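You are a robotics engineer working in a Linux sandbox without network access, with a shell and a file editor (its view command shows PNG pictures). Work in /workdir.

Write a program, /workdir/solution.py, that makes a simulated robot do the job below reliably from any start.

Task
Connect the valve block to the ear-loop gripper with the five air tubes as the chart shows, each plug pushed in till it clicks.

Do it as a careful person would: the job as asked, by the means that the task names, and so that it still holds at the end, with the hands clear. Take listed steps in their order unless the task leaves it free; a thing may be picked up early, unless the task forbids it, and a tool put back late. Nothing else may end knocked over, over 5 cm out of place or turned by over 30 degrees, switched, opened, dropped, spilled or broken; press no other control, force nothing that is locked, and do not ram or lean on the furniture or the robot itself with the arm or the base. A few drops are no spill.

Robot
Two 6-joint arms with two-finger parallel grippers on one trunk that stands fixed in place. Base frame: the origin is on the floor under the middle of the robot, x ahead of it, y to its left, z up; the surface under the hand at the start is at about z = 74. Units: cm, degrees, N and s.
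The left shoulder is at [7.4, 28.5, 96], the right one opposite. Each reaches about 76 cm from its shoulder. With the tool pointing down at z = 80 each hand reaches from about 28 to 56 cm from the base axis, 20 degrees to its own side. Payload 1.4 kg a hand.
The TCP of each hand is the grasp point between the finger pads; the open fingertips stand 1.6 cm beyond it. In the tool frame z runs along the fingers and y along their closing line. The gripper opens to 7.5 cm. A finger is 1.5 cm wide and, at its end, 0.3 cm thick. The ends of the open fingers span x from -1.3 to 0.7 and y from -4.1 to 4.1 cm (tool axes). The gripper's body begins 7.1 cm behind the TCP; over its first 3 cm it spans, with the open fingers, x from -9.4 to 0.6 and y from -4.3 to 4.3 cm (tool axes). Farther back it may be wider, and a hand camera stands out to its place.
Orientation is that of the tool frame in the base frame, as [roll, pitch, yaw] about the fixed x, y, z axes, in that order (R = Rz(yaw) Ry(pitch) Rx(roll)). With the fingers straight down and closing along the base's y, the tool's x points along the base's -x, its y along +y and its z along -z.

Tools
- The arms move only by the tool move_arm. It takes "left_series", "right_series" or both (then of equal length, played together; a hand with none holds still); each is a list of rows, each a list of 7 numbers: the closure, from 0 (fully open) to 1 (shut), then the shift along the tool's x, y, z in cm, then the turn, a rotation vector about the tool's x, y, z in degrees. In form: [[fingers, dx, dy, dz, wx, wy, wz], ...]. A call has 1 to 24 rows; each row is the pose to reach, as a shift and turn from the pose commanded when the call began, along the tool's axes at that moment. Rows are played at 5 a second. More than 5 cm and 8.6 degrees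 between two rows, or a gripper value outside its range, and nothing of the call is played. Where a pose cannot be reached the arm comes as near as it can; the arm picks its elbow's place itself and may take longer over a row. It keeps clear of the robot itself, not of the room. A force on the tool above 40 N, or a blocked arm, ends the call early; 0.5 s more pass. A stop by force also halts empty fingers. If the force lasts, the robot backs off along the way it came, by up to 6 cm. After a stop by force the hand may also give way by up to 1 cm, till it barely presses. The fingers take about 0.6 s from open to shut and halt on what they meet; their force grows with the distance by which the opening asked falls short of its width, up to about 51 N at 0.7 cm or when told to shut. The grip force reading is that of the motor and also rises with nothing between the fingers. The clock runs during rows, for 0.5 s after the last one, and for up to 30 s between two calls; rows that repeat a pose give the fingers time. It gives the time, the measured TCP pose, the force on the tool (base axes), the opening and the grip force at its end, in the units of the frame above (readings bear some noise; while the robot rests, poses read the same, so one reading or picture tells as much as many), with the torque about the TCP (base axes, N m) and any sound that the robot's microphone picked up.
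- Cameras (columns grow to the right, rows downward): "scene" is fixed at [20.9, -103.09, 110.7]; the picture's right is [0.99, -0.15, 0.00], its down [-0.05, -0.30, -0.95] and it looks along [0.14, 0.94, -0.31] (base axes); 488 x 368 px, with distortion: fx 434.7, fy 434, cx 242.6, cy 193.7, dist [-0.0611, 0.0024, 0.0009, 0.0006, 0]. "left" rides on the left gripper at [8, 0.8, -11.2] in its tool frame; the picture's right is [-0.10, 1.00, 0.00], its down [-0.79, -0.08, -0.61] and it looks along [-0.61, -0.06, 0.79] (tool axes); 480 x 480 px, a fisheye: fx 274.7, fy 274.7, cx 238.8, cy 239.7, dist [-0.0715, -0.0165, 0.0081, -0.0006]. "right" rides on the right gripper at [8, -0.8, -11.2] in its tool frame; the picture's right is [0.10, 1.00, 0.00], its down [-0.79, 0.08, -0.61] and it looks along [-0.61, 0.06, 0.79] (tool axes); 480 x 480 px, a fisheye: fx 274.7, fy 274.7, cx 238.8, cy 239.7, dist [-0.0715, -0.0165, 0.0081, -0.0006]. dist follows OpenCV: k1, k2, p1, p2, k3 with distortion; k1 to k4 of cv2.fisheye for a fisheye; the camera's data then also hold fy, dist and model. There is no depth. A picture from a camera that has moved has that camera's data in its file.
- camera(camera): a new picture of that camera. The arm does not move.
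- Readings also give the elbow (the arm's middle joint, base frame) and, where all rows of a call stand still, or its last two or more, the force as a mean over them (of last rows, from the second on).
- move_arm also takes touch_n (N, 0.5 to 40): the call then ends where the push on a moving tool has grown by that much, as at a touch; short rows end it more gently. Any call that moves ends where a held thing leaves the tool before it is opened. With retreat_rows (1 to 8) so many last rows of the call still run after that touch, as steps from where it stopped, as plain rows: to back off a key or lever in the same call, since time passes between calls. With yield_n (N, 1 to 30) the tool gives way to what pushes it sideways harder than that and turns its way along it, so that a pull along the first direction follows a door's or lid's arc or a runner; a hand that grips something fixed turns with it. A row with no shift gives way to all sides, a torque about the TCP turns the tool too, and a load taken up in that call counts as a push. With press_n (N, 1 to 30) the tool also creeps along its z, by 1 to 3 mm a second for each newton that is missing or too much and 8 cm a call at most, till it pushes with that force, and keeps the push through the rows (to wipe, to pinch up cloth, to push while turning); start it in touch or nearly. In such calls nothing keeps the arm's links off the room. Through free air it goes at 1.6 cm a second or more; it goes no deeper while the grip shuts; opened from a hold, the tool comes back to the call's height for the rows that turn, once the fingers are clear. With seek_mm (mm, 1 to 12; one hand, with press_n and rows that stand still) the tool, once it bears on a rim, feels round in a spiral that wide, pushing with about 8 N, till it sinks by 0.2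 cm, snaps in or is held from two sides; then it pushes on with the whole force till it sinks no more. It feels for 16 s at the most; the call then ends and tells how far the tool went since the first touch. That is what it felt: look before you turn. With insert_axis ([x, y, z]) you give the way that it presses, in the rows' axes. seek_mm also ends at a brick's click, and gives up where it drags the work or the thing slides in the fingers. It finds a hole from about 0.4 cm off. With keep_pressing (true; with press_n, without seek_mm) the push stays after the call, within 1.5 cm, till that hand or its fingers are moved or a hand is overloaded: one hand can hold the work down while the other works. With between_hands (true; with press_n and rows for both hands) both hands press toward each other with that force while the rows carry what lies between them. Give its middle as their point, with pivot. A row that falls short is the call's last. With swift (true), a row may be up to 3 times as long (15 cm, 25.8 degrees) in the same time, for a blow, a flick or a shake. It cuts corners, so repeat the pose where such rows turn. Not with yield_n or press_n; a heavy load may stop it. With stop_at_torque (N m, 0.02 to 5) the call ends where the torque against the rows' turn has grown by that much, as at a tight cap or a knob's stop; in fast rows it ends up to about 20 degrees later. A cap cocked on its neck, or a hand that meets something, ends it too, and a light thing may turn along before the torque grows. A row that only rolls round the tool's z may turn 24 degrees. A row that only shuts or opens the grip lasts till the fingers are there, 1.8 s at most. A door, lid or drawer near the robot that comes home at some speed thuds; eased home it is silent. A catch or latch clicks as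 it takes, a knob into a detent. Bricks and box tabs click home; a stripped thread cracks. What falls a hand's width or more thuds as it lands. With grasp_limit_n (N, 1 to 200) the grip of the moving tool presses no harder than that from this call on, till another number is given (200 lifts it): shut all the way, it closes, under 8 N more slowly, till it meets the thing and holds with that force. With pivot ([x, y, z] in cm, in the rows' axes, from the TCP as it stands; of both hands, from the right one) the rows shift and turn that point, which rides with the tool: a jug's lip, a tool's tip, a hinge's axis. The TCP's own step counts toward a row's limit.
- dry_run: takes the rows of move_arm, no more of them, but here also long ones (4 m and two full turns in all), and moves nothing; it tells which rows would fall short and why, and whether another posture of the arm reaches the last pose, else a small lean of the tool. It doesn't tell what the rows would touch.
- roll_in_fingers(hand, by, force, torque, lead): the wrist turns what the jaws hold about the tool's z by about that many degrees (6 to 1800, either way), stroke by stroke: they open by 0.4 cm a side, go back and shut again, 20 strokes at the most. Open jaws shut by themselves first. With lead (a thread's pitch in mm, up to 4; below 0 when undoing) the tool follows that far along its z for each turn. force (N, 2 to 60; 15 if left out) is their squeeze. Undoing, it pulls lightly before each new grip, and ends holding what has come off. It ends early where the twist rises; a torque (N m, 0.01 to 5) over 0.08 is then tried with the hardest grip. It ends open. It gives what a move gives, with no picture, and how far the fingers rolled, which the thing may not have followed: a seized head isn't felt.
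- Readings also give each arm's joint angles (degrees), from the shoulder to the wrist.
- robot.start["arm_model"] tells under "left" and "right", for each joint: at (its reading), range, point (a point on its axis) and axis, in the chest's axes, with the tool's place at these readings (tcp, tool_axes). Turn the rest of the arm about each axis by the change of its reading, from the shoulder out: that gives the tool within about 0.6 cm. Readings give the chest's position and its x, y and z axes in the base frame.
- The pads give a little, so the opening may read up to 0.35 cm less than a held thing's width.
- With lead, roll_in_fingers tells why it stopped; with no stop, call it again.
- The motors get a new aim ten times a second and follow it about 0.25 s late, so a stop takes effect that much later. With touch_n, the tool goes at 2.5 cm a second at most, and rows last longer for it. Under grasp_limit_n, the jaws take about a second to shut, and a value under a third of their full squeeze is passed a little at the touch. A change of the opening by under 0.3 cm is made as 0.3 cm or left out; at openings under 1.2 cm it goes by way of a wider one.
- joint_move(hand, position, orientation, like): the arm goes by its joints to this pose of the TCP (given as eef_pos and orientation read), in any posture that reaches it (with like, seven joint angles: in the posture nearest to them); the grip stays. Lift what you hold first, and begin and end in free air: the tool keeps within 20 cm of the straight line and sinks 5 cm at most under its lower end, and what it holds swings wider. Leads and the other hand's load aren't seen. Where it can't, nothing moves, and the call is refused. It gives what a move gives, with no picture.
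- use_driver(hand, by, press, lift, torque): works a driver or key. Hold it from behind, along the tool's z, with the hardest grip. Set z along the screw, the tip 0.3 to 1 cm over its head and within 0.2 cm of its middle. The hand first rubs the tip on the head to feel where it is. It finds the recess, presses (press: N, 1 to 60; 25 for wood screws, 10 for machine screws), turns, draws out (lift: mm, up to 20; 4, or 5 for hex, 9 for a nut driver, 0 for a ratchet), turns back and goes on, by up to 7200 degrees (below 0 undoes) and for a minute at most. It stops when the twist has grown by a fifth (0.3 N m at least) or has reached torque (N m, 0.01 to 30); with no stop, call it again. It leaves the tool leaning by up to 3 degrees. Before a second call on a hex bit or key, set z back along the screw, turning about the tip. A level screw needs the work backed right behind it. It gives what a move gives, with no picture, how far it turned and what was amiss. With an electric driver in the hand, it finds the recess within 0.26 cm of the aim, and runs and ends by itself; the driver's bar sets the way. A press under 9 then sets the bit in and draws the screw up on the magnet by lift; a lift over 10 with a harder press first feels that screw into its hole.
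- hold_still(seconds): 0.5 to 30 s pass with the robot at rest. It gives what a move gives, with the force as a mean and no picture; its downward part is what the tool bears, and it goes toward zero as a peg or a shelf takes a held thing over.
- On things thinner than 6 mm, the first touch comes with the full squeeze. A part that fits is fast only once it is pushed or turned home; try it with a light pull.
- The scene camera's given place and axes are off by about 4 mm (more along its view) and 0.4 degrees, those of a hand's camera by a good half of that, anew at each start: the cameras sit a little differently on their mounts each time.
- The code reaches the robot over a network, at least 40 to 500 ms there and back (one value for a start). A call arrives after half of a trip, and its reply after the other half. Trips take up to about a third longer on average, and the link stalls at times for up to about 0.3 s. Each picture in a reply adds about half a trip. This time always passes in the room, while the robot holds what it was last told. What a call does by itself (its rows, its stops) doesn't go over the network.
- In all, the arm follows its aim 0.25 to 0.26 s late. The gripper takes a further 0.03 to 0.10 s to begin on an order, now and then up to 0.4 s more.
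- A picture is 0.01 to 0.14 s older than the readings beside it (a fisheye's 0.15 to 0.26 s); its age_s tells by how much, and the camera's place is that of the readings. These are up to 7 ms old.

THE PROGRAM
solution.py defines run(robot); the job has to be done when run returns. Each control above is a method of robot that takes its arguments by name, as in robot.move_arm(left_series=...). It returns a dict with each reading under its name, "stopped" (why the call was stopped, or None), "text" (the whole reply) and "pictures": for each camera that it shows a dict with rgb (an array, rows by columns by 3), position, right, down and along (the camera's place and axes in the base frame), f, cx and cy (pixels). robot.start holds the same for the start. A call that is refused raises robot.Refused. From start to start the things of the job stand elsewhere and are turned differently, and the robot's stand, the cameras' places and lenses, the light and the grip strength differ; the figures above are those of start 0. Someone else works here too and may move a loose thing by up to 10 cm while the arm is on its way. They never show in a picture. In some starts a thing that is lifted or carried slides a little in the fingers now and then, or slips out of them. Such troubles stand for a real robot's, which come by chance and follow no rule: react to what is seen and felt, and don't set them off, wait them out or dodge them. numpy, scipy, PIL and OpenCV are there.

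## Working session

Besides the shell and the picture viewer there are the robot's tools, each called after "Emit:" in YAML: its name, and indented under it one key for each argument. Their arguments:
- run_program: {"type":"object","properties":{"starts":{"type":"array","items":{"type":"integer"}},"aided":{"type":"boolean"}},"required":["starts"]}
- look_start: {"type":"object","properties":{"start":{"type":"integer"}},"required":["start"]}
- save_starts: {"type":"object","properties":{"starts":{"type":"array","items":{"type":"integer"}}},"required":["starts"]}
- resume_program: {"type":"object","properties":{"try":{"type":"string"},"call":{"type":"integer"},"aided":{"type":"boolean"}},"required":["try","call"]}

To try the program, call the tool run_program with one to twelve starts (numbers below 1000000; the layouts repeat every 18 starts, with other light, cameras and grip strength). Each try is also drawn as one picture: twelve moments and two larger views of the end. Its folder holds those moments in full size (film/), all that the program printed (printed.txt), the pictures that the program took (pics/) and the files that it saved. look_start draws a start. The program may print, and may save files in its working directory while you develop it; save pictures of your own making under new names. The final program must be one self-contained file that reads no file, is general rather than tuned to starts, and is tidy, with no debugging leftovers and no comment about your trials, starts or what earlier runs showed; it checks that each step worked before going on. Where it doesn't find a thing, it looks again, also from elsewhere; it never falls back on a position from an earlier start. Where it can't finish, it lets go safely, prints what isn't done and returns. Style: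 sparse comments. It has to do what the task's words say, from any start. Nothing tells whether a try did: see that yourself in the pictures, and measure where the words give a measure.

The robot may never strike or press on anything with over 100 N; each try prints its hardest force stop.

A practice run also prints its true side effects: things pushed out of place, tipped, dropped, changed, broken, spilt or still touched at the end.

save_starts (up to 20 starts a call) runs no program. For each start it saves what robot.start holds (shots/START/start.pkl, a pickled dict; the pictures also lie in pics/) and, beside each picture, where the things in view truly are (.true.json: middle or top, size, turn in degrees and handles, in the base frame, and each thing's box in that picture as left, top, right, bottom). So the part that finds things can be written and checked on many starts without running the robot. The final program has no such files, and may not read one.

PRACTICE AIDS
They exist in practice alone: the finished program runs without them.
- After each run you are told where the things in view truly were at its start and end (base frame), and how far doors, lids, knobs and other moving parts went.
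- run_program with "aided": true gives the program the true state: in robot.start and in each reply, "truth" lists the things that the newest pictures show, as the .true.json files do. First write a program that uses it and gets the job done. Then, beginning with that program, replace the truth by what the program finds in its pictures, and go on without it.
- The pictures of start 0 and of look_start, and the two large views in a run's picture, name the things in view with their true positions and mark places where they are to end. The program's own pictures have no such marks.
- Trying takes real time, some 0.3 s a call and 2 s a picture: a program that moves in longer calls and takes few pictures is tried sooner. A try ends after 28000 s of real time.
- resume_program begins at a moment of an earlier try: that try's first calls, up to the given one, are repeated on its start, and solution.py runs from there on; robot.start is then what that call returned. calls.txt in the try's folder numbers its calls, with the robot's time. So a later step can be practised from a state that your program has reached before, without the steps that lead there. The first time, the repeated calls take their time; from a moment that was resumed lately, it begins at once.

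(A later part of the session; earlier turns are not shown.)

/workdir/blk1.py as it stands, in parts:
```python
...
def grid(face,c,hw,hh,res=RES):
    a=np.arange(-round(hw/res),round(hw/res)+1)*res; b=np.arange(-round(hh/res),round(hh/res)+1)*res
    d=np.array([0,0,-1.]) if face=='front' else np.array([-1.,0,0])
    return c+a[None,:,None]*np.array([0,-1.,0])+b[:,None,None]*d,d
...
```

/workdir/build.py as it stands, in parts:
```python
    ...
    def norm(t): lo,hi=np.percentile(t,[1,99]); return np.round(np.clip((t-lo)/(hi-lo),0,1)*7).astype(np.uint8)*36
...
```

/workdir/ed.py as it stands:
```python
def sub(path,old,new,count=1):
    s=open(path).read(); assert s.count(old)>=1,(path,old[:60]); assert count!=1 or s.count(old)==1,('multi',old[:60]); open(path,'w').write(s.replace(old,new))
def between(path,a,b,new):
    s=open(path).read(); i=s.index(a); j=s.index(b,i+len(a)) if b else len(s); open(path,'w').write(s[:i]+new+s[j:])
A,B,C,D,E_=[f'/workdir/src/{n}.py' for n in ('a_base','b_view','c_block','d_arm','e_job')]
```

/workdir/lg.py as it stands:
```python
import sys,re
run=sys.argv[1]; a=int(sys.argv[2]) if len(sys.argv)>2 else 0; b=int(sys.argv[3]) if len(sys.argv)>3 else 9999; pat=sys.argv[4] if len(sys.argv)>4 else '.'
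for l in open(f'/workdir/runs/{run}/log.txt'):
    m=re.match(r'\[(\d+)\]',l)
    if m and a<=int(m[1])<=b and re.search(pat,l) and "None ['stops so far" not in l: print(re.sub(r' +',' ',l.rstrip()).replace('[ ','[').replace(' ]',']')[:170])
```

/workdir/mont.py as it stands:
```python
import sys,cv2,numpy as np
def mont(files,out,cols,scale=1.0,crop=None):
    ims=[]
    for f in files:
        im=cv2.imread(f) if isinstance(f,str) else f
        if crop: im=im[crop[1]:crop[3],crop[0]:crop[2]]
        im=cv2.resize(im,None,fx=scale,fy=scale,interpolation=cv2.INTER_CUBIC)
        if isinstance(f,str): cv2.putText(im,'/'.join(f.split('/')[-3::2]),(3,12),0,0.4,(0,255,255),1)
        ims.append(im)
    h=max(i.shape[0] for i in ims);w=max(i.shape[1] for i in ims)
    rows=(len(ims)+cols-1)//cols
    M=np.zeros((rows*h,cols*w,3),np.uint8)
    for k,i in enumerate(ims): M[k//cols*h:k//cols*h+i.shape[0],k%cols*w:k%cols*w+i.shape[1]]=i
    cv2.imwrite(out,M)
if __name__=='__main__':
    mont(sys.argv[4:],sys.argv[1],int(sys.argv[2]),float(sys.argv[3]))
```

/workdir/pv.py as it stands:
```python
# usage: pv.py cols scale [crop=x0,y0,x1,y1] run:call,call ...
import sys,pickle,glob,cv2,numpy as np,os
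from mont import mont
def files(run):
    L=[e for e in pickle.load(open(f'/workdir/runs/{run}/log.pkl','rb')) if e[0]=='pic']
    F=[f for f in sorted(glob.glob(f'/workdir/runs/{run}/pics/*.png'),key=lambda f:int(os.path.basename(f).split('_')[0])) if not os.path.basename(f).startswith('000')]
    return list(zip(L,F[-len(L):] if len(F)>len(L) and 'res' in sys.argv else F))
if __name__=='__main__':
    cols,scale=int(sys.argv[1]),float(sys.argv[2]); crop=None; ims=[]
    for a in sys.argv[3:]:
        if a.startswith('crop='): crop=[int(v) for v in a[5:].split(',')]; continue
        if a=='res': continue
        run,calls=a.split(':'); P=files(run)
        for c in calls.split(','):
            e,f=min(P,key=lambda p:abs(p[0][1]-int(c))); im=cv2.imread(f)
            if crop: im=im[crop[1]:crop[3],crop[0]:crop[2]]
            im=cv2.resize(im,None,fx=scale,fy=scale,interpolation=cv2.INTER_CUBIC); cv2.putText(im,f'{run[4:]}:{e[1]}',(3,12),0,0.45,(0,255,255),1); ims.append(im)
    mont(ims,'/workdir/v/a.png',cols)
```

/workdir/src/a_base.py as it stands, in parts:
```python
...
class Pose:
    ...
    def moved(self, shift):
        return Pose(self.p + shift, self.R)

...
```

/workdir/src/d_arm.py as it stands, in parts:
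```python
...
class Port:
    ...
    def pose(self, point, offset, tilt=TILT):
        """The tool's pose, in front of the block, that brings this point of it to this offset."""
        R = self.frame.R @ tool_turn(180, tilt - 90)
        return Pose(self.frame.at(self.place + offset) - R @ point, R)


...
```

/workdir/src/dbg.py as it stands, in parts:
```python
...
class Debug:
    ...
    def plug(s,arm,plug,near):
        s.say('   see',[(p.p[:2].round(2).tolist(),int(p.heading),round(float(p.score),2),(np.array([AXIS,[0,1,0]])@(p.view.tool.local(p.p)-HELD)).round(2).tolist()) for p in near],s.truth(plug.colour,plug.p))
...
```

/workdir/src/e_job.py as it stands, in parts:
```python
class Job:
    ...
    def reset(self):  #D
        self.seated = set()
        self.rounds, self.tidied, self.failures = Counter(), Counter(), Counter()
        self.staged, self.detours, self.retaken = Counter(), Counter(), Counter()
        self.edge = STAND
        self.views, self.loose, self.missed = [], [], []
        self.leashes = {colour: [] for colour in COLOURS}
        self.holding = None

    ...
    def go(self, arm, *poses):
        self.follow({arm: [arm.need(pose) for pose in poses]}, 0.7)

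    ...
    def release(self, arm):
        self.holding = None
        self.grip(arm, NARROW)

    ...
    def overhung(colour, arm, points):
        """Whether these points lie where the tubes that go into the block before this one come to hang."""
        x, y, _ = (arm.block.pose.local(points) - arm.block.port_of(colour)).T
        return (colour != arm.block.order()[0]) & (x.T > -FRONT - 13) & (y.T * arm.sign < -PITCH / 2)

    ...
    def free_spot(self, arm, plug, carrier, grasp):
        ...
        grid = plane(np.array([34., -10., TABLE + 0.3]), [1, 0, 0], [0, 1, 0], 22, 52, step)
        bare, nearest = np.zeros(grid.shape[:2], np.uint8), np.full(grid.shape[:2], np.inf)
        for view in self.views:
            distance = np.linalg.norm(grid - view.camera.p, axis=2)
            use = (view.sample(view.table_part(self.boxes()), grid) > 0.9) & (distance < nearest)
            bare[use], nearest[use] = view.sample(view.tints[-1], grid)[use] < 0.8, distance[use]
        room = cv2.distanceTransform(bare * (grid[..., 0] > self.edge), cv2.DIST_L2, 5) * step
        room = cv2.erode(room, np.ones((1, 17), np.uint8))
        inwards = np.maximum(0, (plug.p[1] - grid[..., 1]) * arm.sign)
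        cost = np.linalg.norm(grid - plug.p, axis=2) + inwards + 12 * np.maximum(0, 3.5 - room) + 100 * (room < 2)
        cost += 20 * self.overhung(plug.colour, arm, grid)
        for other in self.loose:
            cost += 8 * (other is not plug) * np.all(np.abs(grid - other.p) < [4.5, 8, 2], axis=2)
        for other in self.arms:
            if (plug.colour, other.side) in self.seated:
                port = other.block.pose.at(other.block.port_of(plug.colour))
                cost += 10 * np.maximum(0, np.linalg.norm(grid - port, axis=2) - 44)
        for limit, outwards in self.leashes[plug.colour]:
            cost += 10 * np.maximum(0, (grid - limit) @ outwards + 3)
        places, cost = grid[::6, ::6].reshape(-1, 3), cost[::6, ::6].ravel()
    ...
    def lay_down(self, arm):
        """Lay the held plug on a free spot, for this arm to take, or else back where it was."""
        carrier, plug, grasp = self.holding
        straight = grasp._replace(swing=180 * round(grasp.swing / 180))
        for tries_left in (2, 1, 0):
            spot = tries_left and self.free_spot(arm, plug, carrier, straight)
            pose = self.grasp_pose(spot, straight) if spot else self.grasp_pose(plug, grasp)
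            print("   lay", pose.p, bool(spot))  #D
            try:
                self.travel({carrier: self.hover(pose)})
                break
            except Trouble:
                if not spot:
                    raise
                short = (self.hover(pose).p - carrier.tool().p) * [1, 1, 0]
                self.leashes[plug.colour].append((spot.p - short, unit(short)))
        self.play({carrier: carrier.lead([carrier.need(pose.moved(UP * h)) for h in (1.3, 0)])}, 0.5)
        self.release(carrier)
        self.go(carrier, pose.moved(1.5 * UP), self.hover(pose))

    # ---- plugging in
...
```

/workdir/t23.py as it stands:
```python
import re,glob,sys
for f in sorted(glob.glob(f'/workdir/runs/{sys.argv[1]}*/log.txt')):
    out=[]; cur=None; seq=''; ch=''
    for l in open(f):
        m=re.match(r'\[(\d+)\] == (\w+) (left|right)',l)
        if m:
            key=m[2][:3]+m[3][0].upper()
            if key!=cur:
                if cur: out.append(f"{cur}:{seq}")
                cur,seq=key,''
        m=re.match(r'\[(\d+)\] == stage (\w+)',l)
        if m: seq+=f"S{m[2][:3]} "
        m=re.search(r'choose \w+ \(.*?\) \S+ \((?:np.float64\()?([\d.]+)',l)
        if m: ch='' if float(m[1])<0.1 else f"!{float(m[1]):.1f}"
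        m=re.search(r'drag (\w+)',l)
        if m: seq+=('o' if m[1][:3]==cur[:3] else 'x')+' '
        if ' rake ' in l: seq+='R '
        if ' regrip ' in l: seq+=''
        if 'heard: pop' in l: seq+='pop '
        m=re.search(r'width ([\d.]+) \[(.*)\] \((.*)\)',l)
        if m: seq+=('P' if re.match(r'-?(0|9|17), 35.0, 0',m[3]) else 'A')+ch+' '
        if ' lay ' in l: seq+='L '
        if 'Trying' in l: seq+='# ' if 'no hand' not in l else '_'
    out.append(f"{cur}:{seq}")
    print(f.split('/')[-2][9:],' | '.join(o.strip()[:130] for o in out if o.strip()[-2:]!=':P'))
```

```bash
cd /workdir && python3 lg.py 025_start114 0 999 '==|survey|Trying|choose|drag|rake|down|lay|miss|width|see' | cut -c1-170; python3 pv.py 4 0.8 res 025_start114:262,266,268,272 && echo ok
```

```text
[259] survey bla(38 -40 270) gre(46 -34 282) yel(51 -15 258)
[259] == black right at [37.51 -40.05] 270.0 t=362.4 real=809
[259] == stage yellow right [50.56 -14.9] 258.0
[261] see [([50.93, -15.44], 254, 0.87, [3.06, -0.36])] true [50.3, -15.7, 75.0] -17.0 67
[261] rake right [50.56 -14.9 74.7] [50.93 -15.44 74.7] [50.21 -14.75 76.11] 90 [0.47 -0. -0.88] [-5. 0. 0.] -0.3 0.19782152171845846
[264] down [-0.15 0.04 0.1] true [49.1, -15.6, 74.9] -15.0 71
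[266] raked [-4.87 -0.02 0.09] true [44.1, -15.2, 75.0] -51.0 76
[270] survey bla(37 -40 270) gre(46 -34 290) yel(48 -16 242)
[270] == black right at [37.47 -40.16] 270.0 t=379.0 real=846
[270] == stage yellow right [47.59 -15.7] 242.0
[270] choose right (0.0, -18.0, 12.0, 2.7) 0.46 (0.0, None) [0.0, 0.0, 0.0, 0.0, 0.0, 0.0, 0.0, 0.0, 0.0]
[272] see [([47.99, -15.41], 242, 1.0, [3.6, -0.09])] true [47.2, -16.4, 75.0] -30.0 73
[272] choose right (15.0, -18.0, 12.0, 2.8) 0.71 (0.0, None) [0.0, 0.0, 0.0, 0.0, 0.0, 0.0, 0.0, 0.0, 0.0]
[277] width 1.26 [0.53 0.25 -0.02] (15, -18, 12) 2.8
[278] lay [35.72 -17.39 76.02] True
[279] miss right [0.78 0.18 0.45] [0.42 -0.64 1.03 0.69 -0.42 -0.02]
[285] survey bla(37 -40 270) gre(46 -34 292) yel(38 -17 220)
[285] == black right at [37.46 -40.16] 270.0 t=405.2 real=895
[285] choose right (0.0, 35.0, 0.0, 3.7) 0.0 (0.0, None) [0.0, 0.0, 0.0, 0.0, 0.0, 0.0, 0.0, 0.0, 0.0]
[287] see [([37.41, -40.11], 270, 1.0, [2.77, -0.32])] true [37.1, -40.4, 74.8] 180.0 90
[287] choose right (0.0, 35.0, 0.0, 3.7) 0.0 (0.0, None) [0.0, 0.0, 0.0, 0.0, 0.0, 0.0, 0.0, 0.0, 0.0]
[294] width 1.43 [-0.17 -0.03 -0.23] (0, 35.0, 0) 3.7
[311] survey gre(46 -34 290) yel(38 -17 224)
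[311] == yellow right at [37.75 -16.55] 224.0 t=443.1 real=970
[311] choose right (0.0, 18.0, 0.0, 2.7) 1.04 (0.0, None) [0.0, 0.0, 0.0, 0.0, 0.0, 0.0, 0.0, 0.0, 0.0]
[313] see [([37.6, -16.55], 222, 1.0, [3.12, -0.1])] true [37.3, -16.9, 74.9] -50.0 78
[313] choose right (0.0, 18.0, 0.0, 2.7) 1.04 (0.0, None) [0.0, 0.0, 0.0, 0.0, 0.0, 0.0, 0.0, 0.0, 0.0]
[318] width 1.29 [-0.25 0.01 -0.12] (0, 18, 0) 2.7
[319] lay [31.5 -19.96 75.83] True
[320] miss right [1.07 0.28 0.05] [0.52 -0.64 0.94 1.73 -0.64 -0.12]
[326] survey gre(45 -34 290) yel(34 -16 224)
[326] == yellow right at [33.55 -15.58] 224.0 t=463.8 real=1015
[326] choose right (0.0, 18.0, 0.0, 2.7) 1.74 (0.0, None) [0.0, 0.0, 0.0, 0.0, 0.0, 0.0, 0.0, 0.0, 0.0]
[328] see [([33.61, -15.5], 224, 1.0, [2.37, -0.31])] true [33.3, -15.9, 74.8] -45.0 85
[328] choose right (0.0, 18.0, 0.0, 2.7) 1.74 (0.0, None) [0.0, 0.0, 0.0, 0.0, 0.0, 0.0, 0.0, 0.0, 0.0]
[333] width 1.43 [-0.14 0.06 -0.11] (0, 18, 0) 2.7
[334] lay [34.5 -22.96 75.83] True
ok
```

```bash
cd /workdir && python3 pv.py 3 1 res 025_start114:261,264,266,311,326,328 && echo ok
```

```text
ok
```

View /workdir/v/a.png

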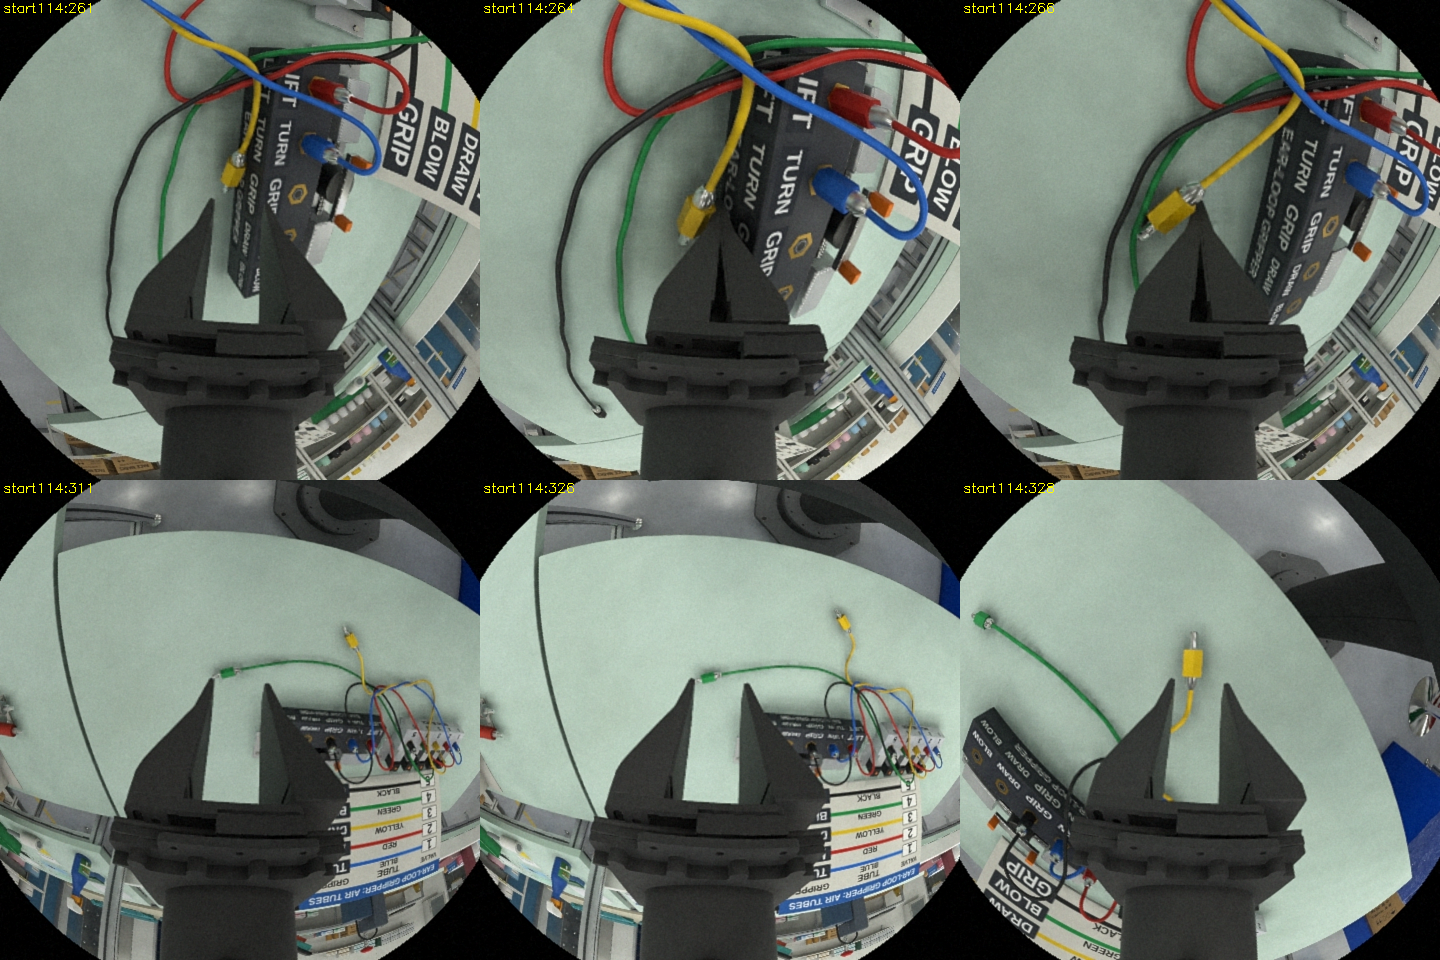

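```bash
cd /workdir && python3 - <<'EOF'
from ed import *
sub(E_,'''        inwards = np.maximum(0, (plug.p[1] - grid[..., 1]) * arm.sign)
        cost = np.linalg.norm(grid - plug.p, axis=2) + inwards + 12 * np.maximum(0, 3.5 - room) + 100 * (room < 2)
        cost += 20 * self.overhung(plug.colour, arm, grid)
''','''        # A plug that had to be laid down before goes farther out, which pulls its tube straight.
        inwards = (plug.p[1] - grid[..., 1]) * arm.sign + 7 * self.laid[plug.colour, arm]
        cost = np.linalg.norm(grid - plug.p, axis=2) + 1.5 * np.maximum(0, inwards)
        cost += 12 * np.maximum(0, 3.5 - room) + 100 * (room < 2) + 20 * self.overhung(plug.colour, arm, grid)
''')
sub(E_,'''        self.staged, self.detours, self.retaken = Counter(), Counter(), Counter()
''','''        self.staged, self.detours, self.retaken, self.laid = Counter(), Counter(), Counter(), Counter()
''')
sub(E_,'''        self.release(carrier)
        self.go(carrier, pose.moved(1.5''','''        self.release(carrier)
        self.laid[plug.colour, arm] = 1
        self.go(carrier, pose.moved(1.5''')
EOF
python3 res.py 023_start114 256
```

```text
97516 6434
state of call 256
```

Emit:
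resume_program:
  try: "023_start114"
  call: 256
  aided: true

```text
start 114: the program ran to its end; ended at 581 s after 154 calls; force stops 0; side effects: none; picture: runs/026_start114/film.png
truly, at the start (base frame, cm): blue air tube middle [35.3, 4.1, 74.4]; blue plug middle [38.3, 32.0, 74.7], turned -15.0 degrees; blue plug middle [33.7, -24.1, 74.7], turned -6.0 degrees; red air tube middle [42.1, -3.0, 74.3]; red plug middle [42.1, 25.8, 74.7], turned 0.0 degrees; red plug middle [42.1, -31.8, 74.7], turned 0.0 degrees; yellow air tube middle [34.2, 10.2, 74.5]; yellow plug middle [36.2, 38.0, 74.7], turned -20.0 degrees; yellow plug middle [35.8, -18.0, 74.7], turned -7.0 degrees; green air tube middle [46.5, -1.8, 74.3]; green plug middle [46.0, 27.0, 74.7], turned 1.0 degrees; green plug middle [47.0, -30.6, 74.7], turned 1.0 degrees; black air tube middle [38.6, -11.1, 74.3]; black plug middle [38.4, 17.7, 74.7], turned 0.0 degrees; black plug middle [38.8, -39.9, 74.7], turned 0.0 degrees
truly, at the end (base frame, cm): blue air tube middle [49.7, -1.0, 80.1]; blue plug middle [54.5, 18.9, 78.7], turned 32.0 degrees; blue plug middle [54.5, -12.3, 78.8], turned 161.0 degrees; red air tube middle [50.2, -0.3, 79.8]; red plug middle [54.5, 14.7, 78.7], turned 29.0 degrees; red plug middle [54.5, -8.1, 78.7], turned 161.0 degrees; yellow air tube middle [50.6, -5.8, 80.5]; yellow plug middle [54.5, 10.5, 78.7], turned 61.0 degrees; yellow plug middle [54.5, -20.7, 78.7], turned -121.0 degrees; green air tube middle [52.1, -9.3, 81.1]; green plug middle [54.5, 6.3, 78.7], turned 30.0 degrees; green plug middle [54.5, -24.9, 78.7], turned 121.0 degrees; black air tube middle [48.2, -7.5, 78.9]; black plug middle [54.5, 2.1, 78.7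], turned 28.0 degrees; black plug middle [54.5, -16.5, 78.7], turned 179.0 degrees
[410] SUM seated 10 t=580.9 real=569
```

```bash
cd /workdir && python3 - <<'EOF'
from ed import *
sub(E_,'7 * self.laid[plug.colour, arm]','7 * ((plug.colour, arm) in self.laid)')
sub(E_,'self.laid[plug.colour, arm] = 1','self.laid.add((plug.colour, arm))')
sub(E_,'self.staged, self.detours, self.retaken, self.laid = Counter(), Counter(), Counter(), Counter()','self.staged, self.detours, self.retaken = Counter(), Counter(), Counter()')
sub(E_,'        self.seated = set()\n','        self.seated, self.laid = set(), set()\n')
EOF
python3 build.py && rm -rf src_027 && cp -r src src_027 && python3 -c "import solution" && df -h /workdir | tail -1
```

```text
91164 6434
/dev/vda        252G  5.3G   76G   7% /
```

Emit:
run_program:
  starts: [128,131,136,138,139,142,132,126,129,133,127,130]
  aided: true

```text
start 128: the program ran to its end; ended at 417 s after 276 calls; force stops 0; side effects: none; picture: runs/027_start128/film.png
truly, at the start (base frame, cm): blue air tube middle [34.8, -15.1, 74.3]; blue plug middle [33.5, 13.7, 74.7], turned 3.0 degrees; blue plug middle [36.1, -43.9, 74.7], turned 3.0 degrees; red air tube middle [42.9, 1.6, 74.3]; red plug middle [43.4, 30.4, 74.7], turned -2.0 degrees; red plug middle [42.1, -27.1, 74.7], turned -8.0 degrees; yellow air tube middle [31.5, -5.1, 74.3]; yellow plug middle [32.1, 23.7, 74.7], turned -1.0 degrees; yellow plug middle [30.9, -33.9, 74.7], turned -1.0 degrees; green air tube middle [45.8, -7.7, 74.3]; green plug middle [45.9, 21.1, 74.7], turned 0.0 degrees; green plug middle [45.7, -36.5, 74.7], turned 0.0 degrees; black air tube middle [40.3, -11.4, 74.3]; black plug middle [39.9, 17.4, 74.7],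 turned 1.0 degrees; black plug middle [41.0, -40.2, 74.7], turned 2.0 degrees
truly, at the end (base frame, cm): blue air tube middle [50.9, -1.5, 80.2]; blue plug middle [54.5, 13.9, 78.7], turned 29.0 degrees; blue plug middle [54.5, -17.3, 78.7], turned 163.0 degrees; red air tube middle [51.7, -4.5, 80.8]; red plug middle [54.5, 9.7, 78.7], turned 26.0 degrees; red plug middle [54.5, -13.1, 78.8], turned 178.0 degrees; yellow air tube middle [51.3, -9.8, 80.9]; yellow plug middle [54.5, 5.5, 78.7], turned 27.0 degrees; yellow plug middle [54.5, -25.7, 78.8], turned 151.0 degrees; green air tube middle [55.3, -14.3, 84.0]; green plug middle [54.5, 1.3, 78.7], turned 30.0 degrees; green plug middle [54.5, -29.9, 78.8], turned -179.0 degrees; black air tube middle [63.4, -14.8, 84.7]; black plug middle [54.5, -2.9, 78.7], turned 28.0 degrees; black plug middle [54.5, -21.5, 78.7], turned -180.0 degrees
[276] SUM seated 10 t=416.5 real=1011

start 131: the program ran to its end; ended at 544 s after 437 calls; force stops 0; side effects: none; picture: runs/027_start131/film.png
truly, at the start (base frame, cm): blue air tube middle [30.0, 7.5, 74.3]; blue plug middle [32.6, 36.2, 74.7], turned -5.0 degrees; blue plug middle [27.4, -21.2, 74.7], turned -5.0 degrees; red air tube middle [36.7, -6.9, 74.3]; red plug middle [37.0, 21.9, 74.7], turned -1.0 degrees; red plug middle [36.4, -35.7, 74.7], turned -1.0 degrees; yellow air tube middle [25.5, -7.1, 74.3]; yellow plug middle [25.4, 21.6, 74.7], turned 0.0 degrees; yellow plug middle [25.6, -36.0, 74.7], turned 0.0 degrees; green air tube middle [43.1, -3.1, 74.3]; green plug middle [45.6, 25.6, 74.7], turned -5.0 degrees; green plug middle [40.8, -31.7, 74.7], turned 0.0 degrees; black air tube middle [42.5,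 4.1, 74.4]; black plug middle [41.7, 32.9, 74.7], turned 0.0 degrees; black plug middle [43.3, -24.5, 74.7], turned 8.0 degrees
truly, at the end (base frame, cm): blue air tube middle [45.2, 4.1, 80.3]; blue plug middle [49.5, 18.9, 78.7], turned 29.0 degrees; blue plug middle [49.5, -12.3, 78.7], turned 152.0 degrees; red air tube middle [49.4, -1.2, 81.4]; red plug middle [49.5, 14.7, 78.7], turned 29.0 degrees; red plug middle [49.5, -8.1, 78.7], turned 148.0 degrees; yellow air tube middle [50.2, -7.7, 81.2]; yellow plug middle [49.5, 10.5, 78.7], turned 29.0 degrees; yellow plug middle [49.5, -20.7, 78.7], turned 149.0 degrees; green air tube middle [47.7, -8.0, 80.3]; green plug middle [49.5, 6.3, 78.7], turned 29.0 degrees; green plug middle [49.5, -24.9, 78.7], turned -168.0 degrees; black air tube middle [49.7, -5.5, 83.6]; black plug middle [49.5, 2.1, 78.7], turned 30.0 degrees; black plug middle [49.5, -16.5, 78.7], turned 27.0 degrees
[34] Trying again: the fingers do not get round the black plug
[271] Trying again: no hand gets at the black plug for the gripper block
[289] Trying again: no hand gets at the black plug for the gripper block
[307] Trying again: no hand gets at the black plug for the gripper block
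[325] Trying again: no hand gets at the black plug for the gripper block
[437] SUM seated 10 t=544.1 real=1254

start 136: the program ran to its end; ended at 573 s after 375 calls; force stops 0; side effects: none; picture: runs/027_start136/film.png
truly, at the start (base frame, cm): blue air tube middle [29.5, -15.0, 74.3]; blue plug middle [29.0, 13.8, 74.7], turned 2.0 degrees; blue plug middle [28.8, -43.7, 74.7], turned 0.0 degrees; red air tube middle [39.6, -1.5, 74.3]; red plug middle [42.6, 27.1, 74.7], turned -6.0 degrees; red plug middle [36.7, -30.1, 74.7], turned -2.0 degrees; yellow air tube middle [27.5, -16.8, 74.5]; yellow plug middle [25.3, 11.8, 74.7], turned 0.0 degrees; yellow plug middle [31.7, -45.3, 74.7], turned -172.0 degrees; green air tube middle [34.9, 4.3, 74.3]; green plug middle [28.8, 32.3, 74.7], turned 11.0 degrees; green plug middle [39.9, -23.9, 74.7], turned 9.0 degrees; black air tube middle [36.4, -4.4, 74.4]; black plug middle [38.5, 23.5, 74.7], turned 14.0 degrees; black plug middle [34.7, -32.4, 74.7], turned 14.0 degrees
truly, at the end (base frame, cm): blue air tube middle [45.2, -3.8, 79.3]; blue plug middle [49.5, 13.9, 78.7], turned 29.0 degrees; blue plug middle [49.5, -17.3, 78.7], turned -180.0 degrees; red air tube middle [48.0, -4.2, 79.4]; red plug middle [49.5, 9.7, 78.7], turned 29.0 degrees; red plug middle [49.5, -13.1, 78.7], turned 143.0 degrees; yellow air tube middle [47.2, -10.2, 81.6]; yellow plug middle [49.5, 5.5, 78.7], turned 90.0 degrees; yellow plug middle [49.5, -25.7, 78.7], turned 82.0 degrees; green air tube middle [48.1, -13.6, 81.3]; green plug middle [49.5, 1.3, 78.7], turned 29.0 degrees; green plug middle [49.5, -29.9, 78.7], turned -178.0 degrees; black air tube middle [45.2, -15.0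, 80.0]; black plug middle [49.5, -2.9, 78.7], turned 28.0 degrees; black plug middle [49.5, -21.5, 78.7], turned -168.0 degrees
[189] Trying again: the grip on the blue plug reads 0.3 cm
[375] SUM seated 10 t=572.8 real=1680

start 138: the program ran to its end; ended at 815 s after 563 calls; force stops 0; side effects: none; picture: runs/027_start138/film.png
truly, at the start (base frame, cm): blue air tube middle [23.3, -4.8, 74.3]; blue plug middle [23.7, 24.0, 74.7], turned 0.0 degrees; blue plug middle [23.0, -33.5, 74.7], turned -1.0 degrees; red air tube middle [28.9, 5.4, 74.3]; red plug middle [27.5, 34.1, 74.7], turned 3.0 degrees; red plug middle [30.6, -23.4, 74.7], turned 3.0 degrees; yellow air tube middle [18.1, 1.9, 74.3]; yellow plug middle [19.5, 30.7, 74.7], turned -3.0 degrees; yellow plug middle [16.8, -26.8, 74.7], turned -3.0 degrees; green air tube middle [34.1, 1.5, 74.3]; green plug middle [31.7, 30.2, 74.7], turned 5.0 degrees; green plug middle [36.5, -27.2, 74.7], turned 5.0 degrees; black air tube middle [31.5, -12.2, 74.4]; black plug middle [22.5, 14.7, 74.7], turned 26.0 degrees; black plug middle [36.4, -40.5, 74.7], turned 9.0 degrees; tube chart middle [68.2, 0.1, 87.3], turned -100.0 degrees
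truly, at the end (base frame, cm): blue air tube middle [39.7, 3.7, 79.9]; blue plug middle [44.5, 18.9, 78.7], turned 27.0 degrees; blue plug middle [44.5, -12.3, 78.7], turned -179.0 degrees; red air tube middle [40.6, 4.2, 79.5]; red plug middle [44.5, 14.7, 78.7], turned 179.0 degrees; red plug middle [44.5, -8.1, 78.7], turned 60.0 degrees; yellow air tube middle [40.1, -4.4, 80.3]; yellow plug middle [44.5, 10.5, 78.7], turned 29.0 degrees; yellow plug middle [44.5, -20.7, 78.9], turned 59.0 degrees; green air tube middle [40.7, -7.8, 80.0]; green plug middle [44.5, 6.3, 78.7], turned 29.0 degrees; green plug middle [44.5, -24.9, 78.7], turned 0.0 degrees; black air tube middle [40.5, -2.8, 80.2]; black plug middle [44.5, 2.1, 78.7], turned 41.0 degrees; black plug middle [44.5, -16.5, 78.7], turned 151.0 degrees; tube chart middle [68.2, 0.1, 87.3], turned -100.0 degrees
[182] Trying again: the grip on the red plug reads 0.2 cm
[215] Trying again: the left hand fell short by 3.4 cm
[443] Trying again: the fingers do not get round the black plug
[563] SUM seated 10 t=814.5 real=1966

start 139: the program ran to its end; ended at 954 s after 666 calls; force stops 3, the hardest at 50 N; side effects: none; picture: runs/027_start139/film.png
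truly, at the start (base frame, cm): blue air tube middle [25.0, 6.5, 74.3]; blue plug middle [22.5, 35.1, 74.7], turned 4.0 degrees; blue plug middle [32.4, -20.6, 74.7], turned 33.0 degrees; red air tube middle [37.4, 3.7, 74.3]; red plug middle [38.1, 32.5, 74.7], turned -1.0 degrees; red plug middle [36.7, -25.1, 74.7], turned -1.0 degrees; yellow air tube middle [26.4, -5.2, 74.3]; yellow plug middle [25.7, 23.5, 74.7], turned 1.0 degrees; yellow plug middle [27.0, -34.0, 74.7], turned 2.0 degrees; green air tube middle [41.0, -6.2, 74.3]; green plug middle [39.3, 22.6, 74.7], turned 3.0 degrees; green plug middle [42.7, -34.9, 74.7], turned 3.0 degrees; black air tube middle [32.5, -4.2, 74.3]; black plug middle [30.3, 24.6, 74.7], turned 4.0 degrees; black plug middle [34.8, -32.9, 74.7], turned 3.0 degrees
truly, at the end (base frame, cm): blue air tube middle [44.2, 0.7, 79.6]; blue plug middle [49.5, 18.9, 78.7], turned 29.0 degrees; blue plug middle [49.5, -12.3, 78.7], turned 120.0 degrees; red air tube middle [44.8, -0.8, 79.4]; red plug middle [49.5, 14.7, 78.7], turned 24.0 degrees; red plug middle [49.5, -8.1, 78.7], turned -179.0 degrees; yellow air tube middle [44.6, -4.8, 79.8]; yellow plug middle [49.5, 10.5, 78.7], turned 29.0 degrees; yellow plug middle [49.5, -20.7, 78.7], turned 122.0 degrees; green air tube middle [46.6, -8.8, 80.7]; green plug middle [49.5, 6.3, 78.7], turned 29.0 degrees; green plug middle [49.5, -24.9, 78.7], turned 60.0 degrees; black air tube middle [44.5, -6.3, 79.7]; black plug middle [49.5, 2.1, 78.8], turned 30.0 degrees; black plug middle [49.5, -16.5, 78.7], turned 121.0 degrees
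[335] Trying again: the red plug does not go home
[482] Trying again: the fingers do not get round the black plug
[504] Trying again: the fingers do not get round the black plug
[666] SUM seated 10 t=954.0 real=2712

start 142: the program ran to its end; ended at 561 s after 404 calls; force stops 0; side effects: none; picture: runs/027_start142/film.png
truly, at the start (base frame, cm): blue air tube middle [23.6, -10.5, 74.4]; blue plug middle [24.4, 17.9, 74.7], turned 4.0 degrees; blue plug middle [20.7, -38.5, 74.7], turned 9.0 degrees; red air tube middle [31.5, -20.0, 74.3]; red plug middle [31.5, 8.8, 74.7], turned 0.0 degrees; red plug middle [31.5, -48.8, 74.7], turned 0.0 degrees; yellow air tube middle [24.2, -28.1, 74.3]; yellow plug middle [19.3, 0.1, 74.7], turned 5.0 degrees; yellow plug middle [29.3, -56.2, 74.7], turned 2.0 degrees; green air tube middle [38.2, -12.2, 74.3]; green plug middle [38.3, 16.6, 74.7], turned 0.0 degrees; green plug middle [38.2, -41.0, 74.7], turned 0.0 degrees; black air tube middle [26.4, -21.4, 74.4]; black plug middle [26.9, 7.3, 74.7], turned -1.0 degrees; black plug middle [25.3, -49.9, 74.7], turned 7.0 degrees; tube chart middle [65.6, -16.3, 87.3], turned -88.0 degrees
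truly, at the end (base frame, cm): blue air tube middle [39.8, -10.9, 80.0]; blue plug middle [44.5, 3.9, 78.7], turned 0.0 degrees; blue plug middle [44.5, -27.3, 78.8], turned -180.0 degrees; red air tube middle [42.9, -16.5, 79.9]; red plug middle [44.5, -0.3, 78.7], turned 28.0 degrees; red plug middle [44.5, -23.1, 78.7], turned 120.0 degrees; yellow air tube middle [41.9, -19.8, 81.8]; yellow plug middle [44.5, -4.5, 78.7], turned 29.0 degrees; yellow plug middle [44.5, -35.7, 78.7], turned -179.0 degrees; green air tube middle [40.9, -24.0, 81.2]; green plug middle [44.5, -8.7, 78.7], turned 29.0 degrees; green plug middle [44.5, -39.9, 78.8], turned -150.0 degrees; black air tube middle [43.3, -24.3, 82.1]; black plug middle [44.5, -12.9, 78.7], turned 21.0 degrees; black plug middle [44.5, -31.5, 78.7], turned -119.0 degrees; tube chart middle [65.6, -16.3, 87.3], turned -88.0 degrees
[28] Trying again: the fingers missed the black tube
[404] SUM seated 10 t=560.2 real=1378

start 132: the program ran to its end; ended at 595 s after 395 calls; force stops 0; side effects: none; picture: runs/027_start132/film.png
truly, at the start (base frame, cm): blue air tube middle [35.3, 4.1, 74.4]; blue plug middle [38.3, 32.0, 74.7], turned -15.0 degrees; blue plug middle [33.7, -24.1, 74.7], turned -6.0 degrees; red air tube middle [42.1, -3.0, 74.3]; red plug middle [42.1, 25.8, 74.7], turned 0.0 degrees; red plug middle [42.1, -31.8, 74.7], turned 0.0 degrees; yellow air tube middle [34.2, 10.2, 74.5]; yellow plug middle [36.2, 38.0, 74.7], turned -20.0 degrees; yellow plug middle [35.8, -18.0, 74.7], turned -7.0 degrees; green air tube middle [46.5, -1.8, 74.3]; green plug middle [46.0, 27.0, 74.7], turned 1.0 degrees; green plug middle [47.0, -30.6, 74.7], turned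 1.0 degrees; black air tube middle [38.6, -11.1, 74.3]; black plug middle [38.4, 17.7, 74.7], turned 0.0 degrees; black plug middle [38.8, -39.9, 74.7], turned 0.0 degrees
truly, at the end (base frame, cm): blue air tube middle [50.4, -2.0, 79.2]; blue plug middle [54.5, 18.9, 78.7], turned 19.0 degrees; blue plug middle [54.5, -12.3, 78.7], turned 122.0 degrees; red air tube middle [52.2, -1.6, 79.7]; red plug middle [54.5, 14.7, 78.7], turned 29.0 degrees; red plug middle [54.5, -8.1, 78.7], turned 137.0 degrees; yellow air tube middle [50.9, -3.3, 79.5]; yellow plug middle [54.5, 10.5, 78.7], turned 58.0 degrees; yellow plug middle [54.5, -20.7, 78.7], turned -120.0 degrees; green air tube middle [51.1, -9.9, 80.4]; green plug middle [54.5, 6.3, 78.7], turned 30.0 degrees; green plug middle [54.5, -24.9, 78.7], turned 159.0 degrees; black air tube middle [52.3, -10.1, 80.1]; black plug middle [54.5, 2.1, 78.7], turned 30.0 degrees; black plug middle [54.5, -16.5, 78.7], turned 149.0 degrees
[395] SUM seated 10 t=594.5 real=1567

start 126: the program ran to its end; ended at 1258 s after 691 calls; force stops 0; side effects: none; picture: runs/027_start126/film.png
truly, at the start (base frame, cm): blue air tube middle [29.8, -10.8, 74.3]; blue plug middle [31.1, 17.9, 74.7], turned -3.0 degrees; blue plug middle [28.6, -39.6, 74.7], turned -4.0 degrees; red air tube middle [37.6, -7.2, 74.3]; red plug middle [40.7, 21.5, 74.7], turned -6.0 degrees; red plug middle [34.6, -35.8, 74.7], turned -6.0 degrees; yellow air tube middle [26.9, -24.8, 74.3]; yellow plug middle [24.7, 3.9, 74.7], turned 5.0 degrees; yellow plug middle [29.2, -53.5, 74.7], turned 4.0 degrees; green air tube middle [40.6, -19.3, 74.3]; green plug middle [42.0, 9.4, 74.7], turned -9.0 degrees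; green plug middle [41.0, -48.1, 74.7], turned 1.0 degrees; black air tube middle [39.1, -25.7, 74.3]; black plug middle [39.6, 3.1, 74.7], turned -4.0 degrees; black plug middle [39.3, -54.5, 74.7], turned 0.0 degrees
truly, at the end (base frame, cm): blue air tube middle [47.6, -12.5, 81.7]; blue plug middle [49.5, 3.9, 78.7], turned 28.0 degrees; blue plug middle [49.5, -27.3, 78.7], turned 83.0 degrees; red air tube middle [45.9, -14.8, 80.6]; red plug middle [49.5, -0.3, 78.7], turned 26.0 degrees; red plug middle [49.5, -23.1, 78.7], turned -119.0 degrees; yellow air tube middle [44.8, -19.5, 80.1]; yellow plug middle [49.5, -4.5, 78.7], turned 28.0 degrees; yellow plug middle [49.5, -35.7, 78.8], turned 91.0 degrees; green air tube middle [47.2, -22.0, 79.9]; green plug middle [49.5, -8.7, 78.7], turned -2.0 degrees; green plug middle [49.5, -39.9, 78.7], turned -150.0 degrees; black air tube middle [47.4, -22.5, 81.7]; black plug middle [49.5, -12.9, 78.7], turned 27.0 degrees; black plug middle [49.5, -31.5, 78.7], turned -1.0 degrees
[323] Trying again: the grip on the red plug reads 0.0 cm
[346] Trying again: the fingers do not get round the black plug
[368] Trying again: the fingers do not get round the black plug
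[691] SUM seated 10 t=1256.8 real=2952

start 129: the program ran to its end; ended at 721 s after 395 calls; force stops 0; side effects: none; picture: runs/027_start129/film.png
truly, at the start (base frame, cm): blue air tube middle [34.3, -1.8, 74.3]; blue plug middle [34.1, 27.0, 74.7], turned 0.0 degrees; blue plug middle [34.6, -30.6, 74.7], turned 0.0 degrees; red air tube middle [41.8, -9.9, 74.3]; red plug middle [40.7, 18.8, 74.7], turned 6.0 degrees; red plug middle [41.5, -38.8, 74.7], turned -1.0 degrees; yellow air tube middle [29.3, -0.7, 74.3]; yellow plug middle [29.3, 28.1, 74.7], turned 0.0 degrees; yellow plug middle [29.2, -29.5, 74.7], turned 0.0 degrees; green air tube middle [43.5, -2.6, 74.3]; green plug middle [42.1, 26.2, 74.7], turned -1.0 degrees; green plug middle [44.4, -31.4, 74.7], turned 0.0 degrees; black air tube middle [40.9, 3.8, 74.3]; black plug middle [43.3, 32.5, 74.7], turned -3.0 degrees; black plug middle [38.6, -24.9, 74.7], turned -5.0 degrees
truly, at the end (base frame, cm): blue air tube middle [50.5, -1.4, 80.3]; blue plug middle [54.5, 13.9, 78.7], turned 30.0 degrees; blue plug middle [54.5, -17.3, 78.7], turned 140.0 degrees; red air tube middle [51.6, -5.3, 80.5]; red plug middle [54.5, 9.7, 78.7], turned 21.0 degrees; red plug middle [54.5, -13.1, 78.7], turned 174.0 degrees; yellow air tube middle [56.3, -16.2, 80.9]; yellow plug middle [54.5, 5.5, 78.7], turned 28.0 degrees; yellow plug middle [54.5, -25.7, 78.7], turned -178.0 degrees; green air tube middle [53.7, -15.0, 81.1]; green plug middle [54.5, 1.3, 78.7], turned 14.0 degrees; green plug middle [54.5, -29.9, 78.7], turned -149.0 degrees; black air tube middle [52.0, -18.5, 80.3]; black plug middle [54.5, -2.9, 78.7], turned 29.0 degrees; black plug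 middle [54.5, -21.5, 78.7], turned -86.0 degrees
[247] Trying again: the yellow plug is not where it was
[395] SUM seated 10 t=719.0 real=2037

start 133: the program ran to its end; ended at 545 s after 396 calls; force stops 1, the hardest at 40 N; side effects: none; picture: runs/027_start133/film.png
truly, at the start (base frame, cm): blue air tube middle [32.0, -21.2, 74.3]; blue plug middle [29.8, 7.5, 74.7], turned 4.0 degrees; blue plug middle [33.9, -49.9, 74.7], turned 4.0 degrees; red air tube middle [44.2, -6.0, 74.4]; red plug middle [44.1, 22.7, 74.7], turned -2.0 degrees; red plug middle [42.8, -34.6, 74.7], turned -4.0 degrees; yellow air tube middle [24.4, -5.5, 74.3]; yellow plug middle [23.7, 23.3, 74.7], turned 1.0 degrees; yellow plug middle [25.0, -34.3, 74.7], turned 1.0 degrees; green air tube middle [42.2, -11.6, 74.3]; green plug middle [47.2, 16.3, 74.7], turned -14.0 degrees; green plug middle [40.7, -40.1, 74.7], turned -8.0 degrees; black air tube middle [36.0, -3.7, 74.3]; black plug middle [39.6, 24.9, 74.7], turned -7.0 degrees; black plug middle [30.6, -31.8, 74.7], turned -23.0 degrees
truly, at the end (base frame, cm): blue air tube middle [48.0, -10.7, 80.9]; blue plug middle [49.5, 8.9, 78.7], turned 27.0 degrees; blue plug middle [49.5, -22.3, 78.7], turned 120.0 degrees; red air tube middle [46.8, -11.4, 79.2]; red plug middle [49.5, 4.7, 78.7], turned 19.0 degrees; red plug middle [49.5, -18.1, 78.7], turned 180.0 degrees; yellow air tube middle [45.0, -14.3, 80.6]; yellow plug middle [49.5, 0.5, 78.7], turned 30.0 degrees; yellow plug middle [49.5, -30.7, 78.7], turned 157.0 degrees; green air tube middle [47.0, -19.2, 81.2]; green plug middle [49.5, -3.7, 78.7], turned 28.0 degrees; green plug middle [49.5, -34.9, 78.7], turned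 -180.0 degrees; black air tube middle [49.3, -17.8, 82.4]; black plug middle [49.5, -7.9, 78.7], turned 29.0 degrees; black plug middle [49.5, -26.5, 78.7], turned 178.0 degrees; tube chart middle [71.2, -15.7, 87.3], turned -93.0 degrees
[257] Trying again: a move was stopped: stopped in row 3 (right hand): the force on the tool passed its limit at 40 N (the readings are from after the stop); the commanded pose is now the measured one
[396] SUM seated 10 t=544.6 real=1552

start 127: the program ran to its end; ended at 685 s after 426 calls; force stops 0; side effects: none; picture: runs/027_start127/film.png
truly, at the start (base frame, cm): blue air tube middle [24.0, -15.1, 74.3]; blue plug middle [23.8, 13.7, 74.7], turned 0.0 degrees; blue plug middle [24.2, -43.9, 74.7], turned 0.0 degrees; red air tube middle [31.8, -13.1, 74.4]; red plug middle [32.1, 15.6, 74.7], turned 0.0 degrees; red plug middle [28.7, -41.6, 74.7], turned -17.0 degrees; yellow air tube middle [26.8, -4.8, 74.3]; yellow plug middle [24.1, 23.9, 74.7], turned 5.0 degrees; yellow plug middle [29.5, -33.5, 74.7], turned 5.0 degrees; green air tube middle [36.8, -5.7, 74.3]; green plug middle [39.4, 23.0, 74.7], turned -5.0 degrees; green plug middle [34.2, -34.4, 74.7], turned -5.0 degrees; black air tube middle [30.2, -20.3, 74.3]; black plug middle [28.9, 8.3, 74.7], turned 5.0 degrees; black plug middle [33.2, -48.8, 74.7], turned 4.0 degrees; tube chart middle [67.8, -6.3, 87.3], turned -94.0 degrees
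truly, at the end (base frame, cm): blue air tube middle [39.6, -5.8, 80.5]; blue plug middle [44.5, 8.9, 78.7], turned 28.0 degrees; blue plug middle [44.5, -22.3, 78.7], turned 90.0 degrees; red air tube middle [42.4, -8.9, 79.4]; red plug middle [44.5, 4.7, 78.7], turned 28.0 degrees; red plug middle [44.5, -18.1, 78.7], turned 156.0 degrees; yellow air tube middle [42.2, -16.3, 80.7]; yellow plug middle [44.5, 0.5, 78.7], turned 30.0 degrees; yellow plug middle [44.5, -30.7, 78.7], turned -180.0 degrees; green air tube middle [43.3, -16.1, 81.7]; green plug middle [44.5, -3.7, 78.7], turned 30.0 degrees; green plug middle [44.5, -34.9, 78.8], turned -140.0 degrees; black air tube middle [41.7, -18.9, 80.2]; black plug middle [44.5, -7.9, 78.7], turned 30.0 degrees; black plug middle [44.5, -26.5, 78.7], turned 149.0 degrees
[426] SUM seated 10 t=683.5 real=1815

start 130: the program ran to its end; ended at 432 s after 315 calls; force stops 0; side effects: none; picture: runs/027_start130/film.png
truly, at the start (base frame, cm): blue air tube middle [29.8, -19.8, 74.3]; blue plug middle [28.1, 9.0, 74.7], turned 3.0 degrees; blue plug middle [31.6, -48.5, 74.7], turned 3.0 degrees; red air tube middle [34.9, -7.1, 74.3]; red plug middle [35.0, 21.8, 74.7], turned 0.0 degrees; red plug middle [34.7, -35.8, 74.7], turned 0.0 degrees; yellow air tube middle [24.3, -16.9, 74.3]; yellow plug middle [22.5, 11.8, 74.7], turned 3.0 degrees; yellow plug middle [26.0, -45.7, 74.7], turned 3.0 degrees; green air tube middle [43.0, -11.4, 74.3]; green plug middle [44.3, 17.4, 74.7], turned -2.0 degrees; green plug middle [41.8, -40.2, 74.7], turned -2.0 degrees; black air tube middle [32.1, -13.3, 74.3]; black plug middle [31.2, 15.4, 74.7], turned 2.0 degrees; black plug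 middle [33.0, -42.1, 74.7], turned 2.0 degrees; tube chart middle [73.2, -22.4, 87.3], turned -97.0 degrees
truly, at the end (base frame, cm): blue air tube middle [56.4, -5.0, 82.7]; blue plug middle [49.5, 8.9, 78.7], turned 29.0 degrees; blue plug middle [49.5, -22.3, 78.7], turned -121.0 degrees; red air tube middle [48.7, -12.0, 81.4]; red plug middle [49.5, 4.7, 78.7], turned 30.0 degrees; red plug middle [49.5, -18.1, 78.7], turned 152.0 degrees; yellow air tube middle [45.0, -14.6, 80.4]; yellow plug middle [49.5, 0.5, 78.7], turned 28.0 degrees; yellow plug middle [49.5, -30.7, 78.7], turned -179.0 degrees; green air tube middle [45.3, -19.0, 81.0]; green plug middle [49.5, -3.7, 78.7], turned 29.0 degrees; green plug middle [49.5, -34.9, 78.7], turned -163.0 degrees; black air tube middle [47.5, -19.9, 80.5]; black plug middle [49.5, -7.9, 78.7], turned 28.0 degrees; black plug middle [49.5, -26.5, 78.7], turned -179.0 degrees; tube chart middle [73.2, -22.4, 87.3], turned -97.0 degrees
[315] SUM seated 10 t=431.4 real=1096
```

```bash
cd /workdir && python3 t23.py 027 | cut -c1-260; python3 lg.py 027_start138 440 999 '==|Trying|heard|rises|push|seat|regrip' | cut -c1-200
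```

```text
126 blaL:x o A!2.1 L P | yelL:A L P | redR:x x P!2.2 # Sbla # Sbla # R o o A L A L P | bluR:x o A L P!0.4 | blaR:o A L P
127 redR:x P!0.8 | bluR:o o A L P | blaR:A L P
128 
129 blaL:P!0.4 | redR:A L P | bluR:P!0.4 | yelR:# A L A L P!1.2
130 greL:A L P | redR:A L P
131 blaL:# A L P | greL:A L P | blaR:R ____ | blaR:A L P
132 redR:x P | bluR:P!0.4 | blaR:Syel R Syel A L P | yelR:A L A L A L P
133 greL:A L P | bluR:P #
136 redR:Sgre P L P | bluR:P!2.3 # L A L P pop
138 blaL:Syel R x o P | yelL:A L P | redL:P # L o # o A L P | redR:Sbla A!2.3 L P | blaR:x o # A L P | yelR:A L P
139 greL:x P | redR:x P # L A L P | bluR:x P | blaR:A L Syel P L # # o P
142 blaL:o # o A!2.2 L P | yelL:A L P | greR:A L P
[443] Trying again: the fingers do not get round the black plug
[448] == black right at [27.79 -21.5] 226.0 t=640.1 real=1569
[463] == black right at [26.87 -29.03] 264.0 t=662.5 real=1613
[478] seat 35.0
[479] push 15 of 17 [-0.51 -0.18 -0.24]
[480] !! None ['heard: snap']
[480] push 17 of 17 [-0.56 -0.04 -0.66]
[485] rises {'black': -0.04} ['[44.5, -16.5, 78.7] 151.0 1']
[488] == yellow right at [20.19 -21.] 296.0 t=700.4 real=1699
[505] == yellow right at [26. -28.09] 280.0 t=724.8 real=1738
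[520] seat 35.0
[521] push 16 of 16 [-0.54 -0.17 -0.44]
[522] !! None ['heard: snap']
[526] rises {'yellow': 0.12} ['[44.5, -20.7, 78.9] 59.0 0']
[529] == green right at [35.78 -29.2] 326.0 t=762.1 real=1845
[544] seat 35.0
[545] !! None ['heard: snap']
[545] push 15 of 15 [-0.64 -0.02 -0.68]
[550] rises {'green': 0.0} ['[44.5, -24.9, 78.7] 0.0 0']
[553] rises {'blue': -0.04, 'green': -0.04, 'red': 0.0, 'yellow': nan, 'black': 0.0} ['[44.5, 18.9, 78.7] 27.0 0', '[44.5, 6.3, 78.7] 29.0 0', '[44.5, 14.7, 78.7] 179.0 0
[555] rises {'blue': -0.04, 'green': -0.04, 'red': 0.0, 'yellow': nan, 'black': 0.0} ['[44.5, 18.9, 78.7] 27.0 0', '[44.5, 6.3, 78.7] 29.0 0', '[44.5, 14.7, 78.7] 179.0 0
[557] rises {'blue': -0.04, 'green': -0.04, 'red': 0.0, 'yellow': -0.04, 'black': 0.0} ['[44.5, 18.9, 78.7] 27.0 0', '[44.5, 6.3, 78.7] 29.0 0', '[44.5, 14.7, 78.7] 179.0
[560] rises {'black': -0.04, 'blue': -0.04, 'yellow': 0.08, 'green': 0.0, 'red': -0.04} ['[44.5, -16.5, 78.7] 151.0 0', '[44.5, -12.3, 78.7] -179.0 0', '[44.5, -20.7, 78.
[563] SUM seated 10 t=814.5 real=1966
```

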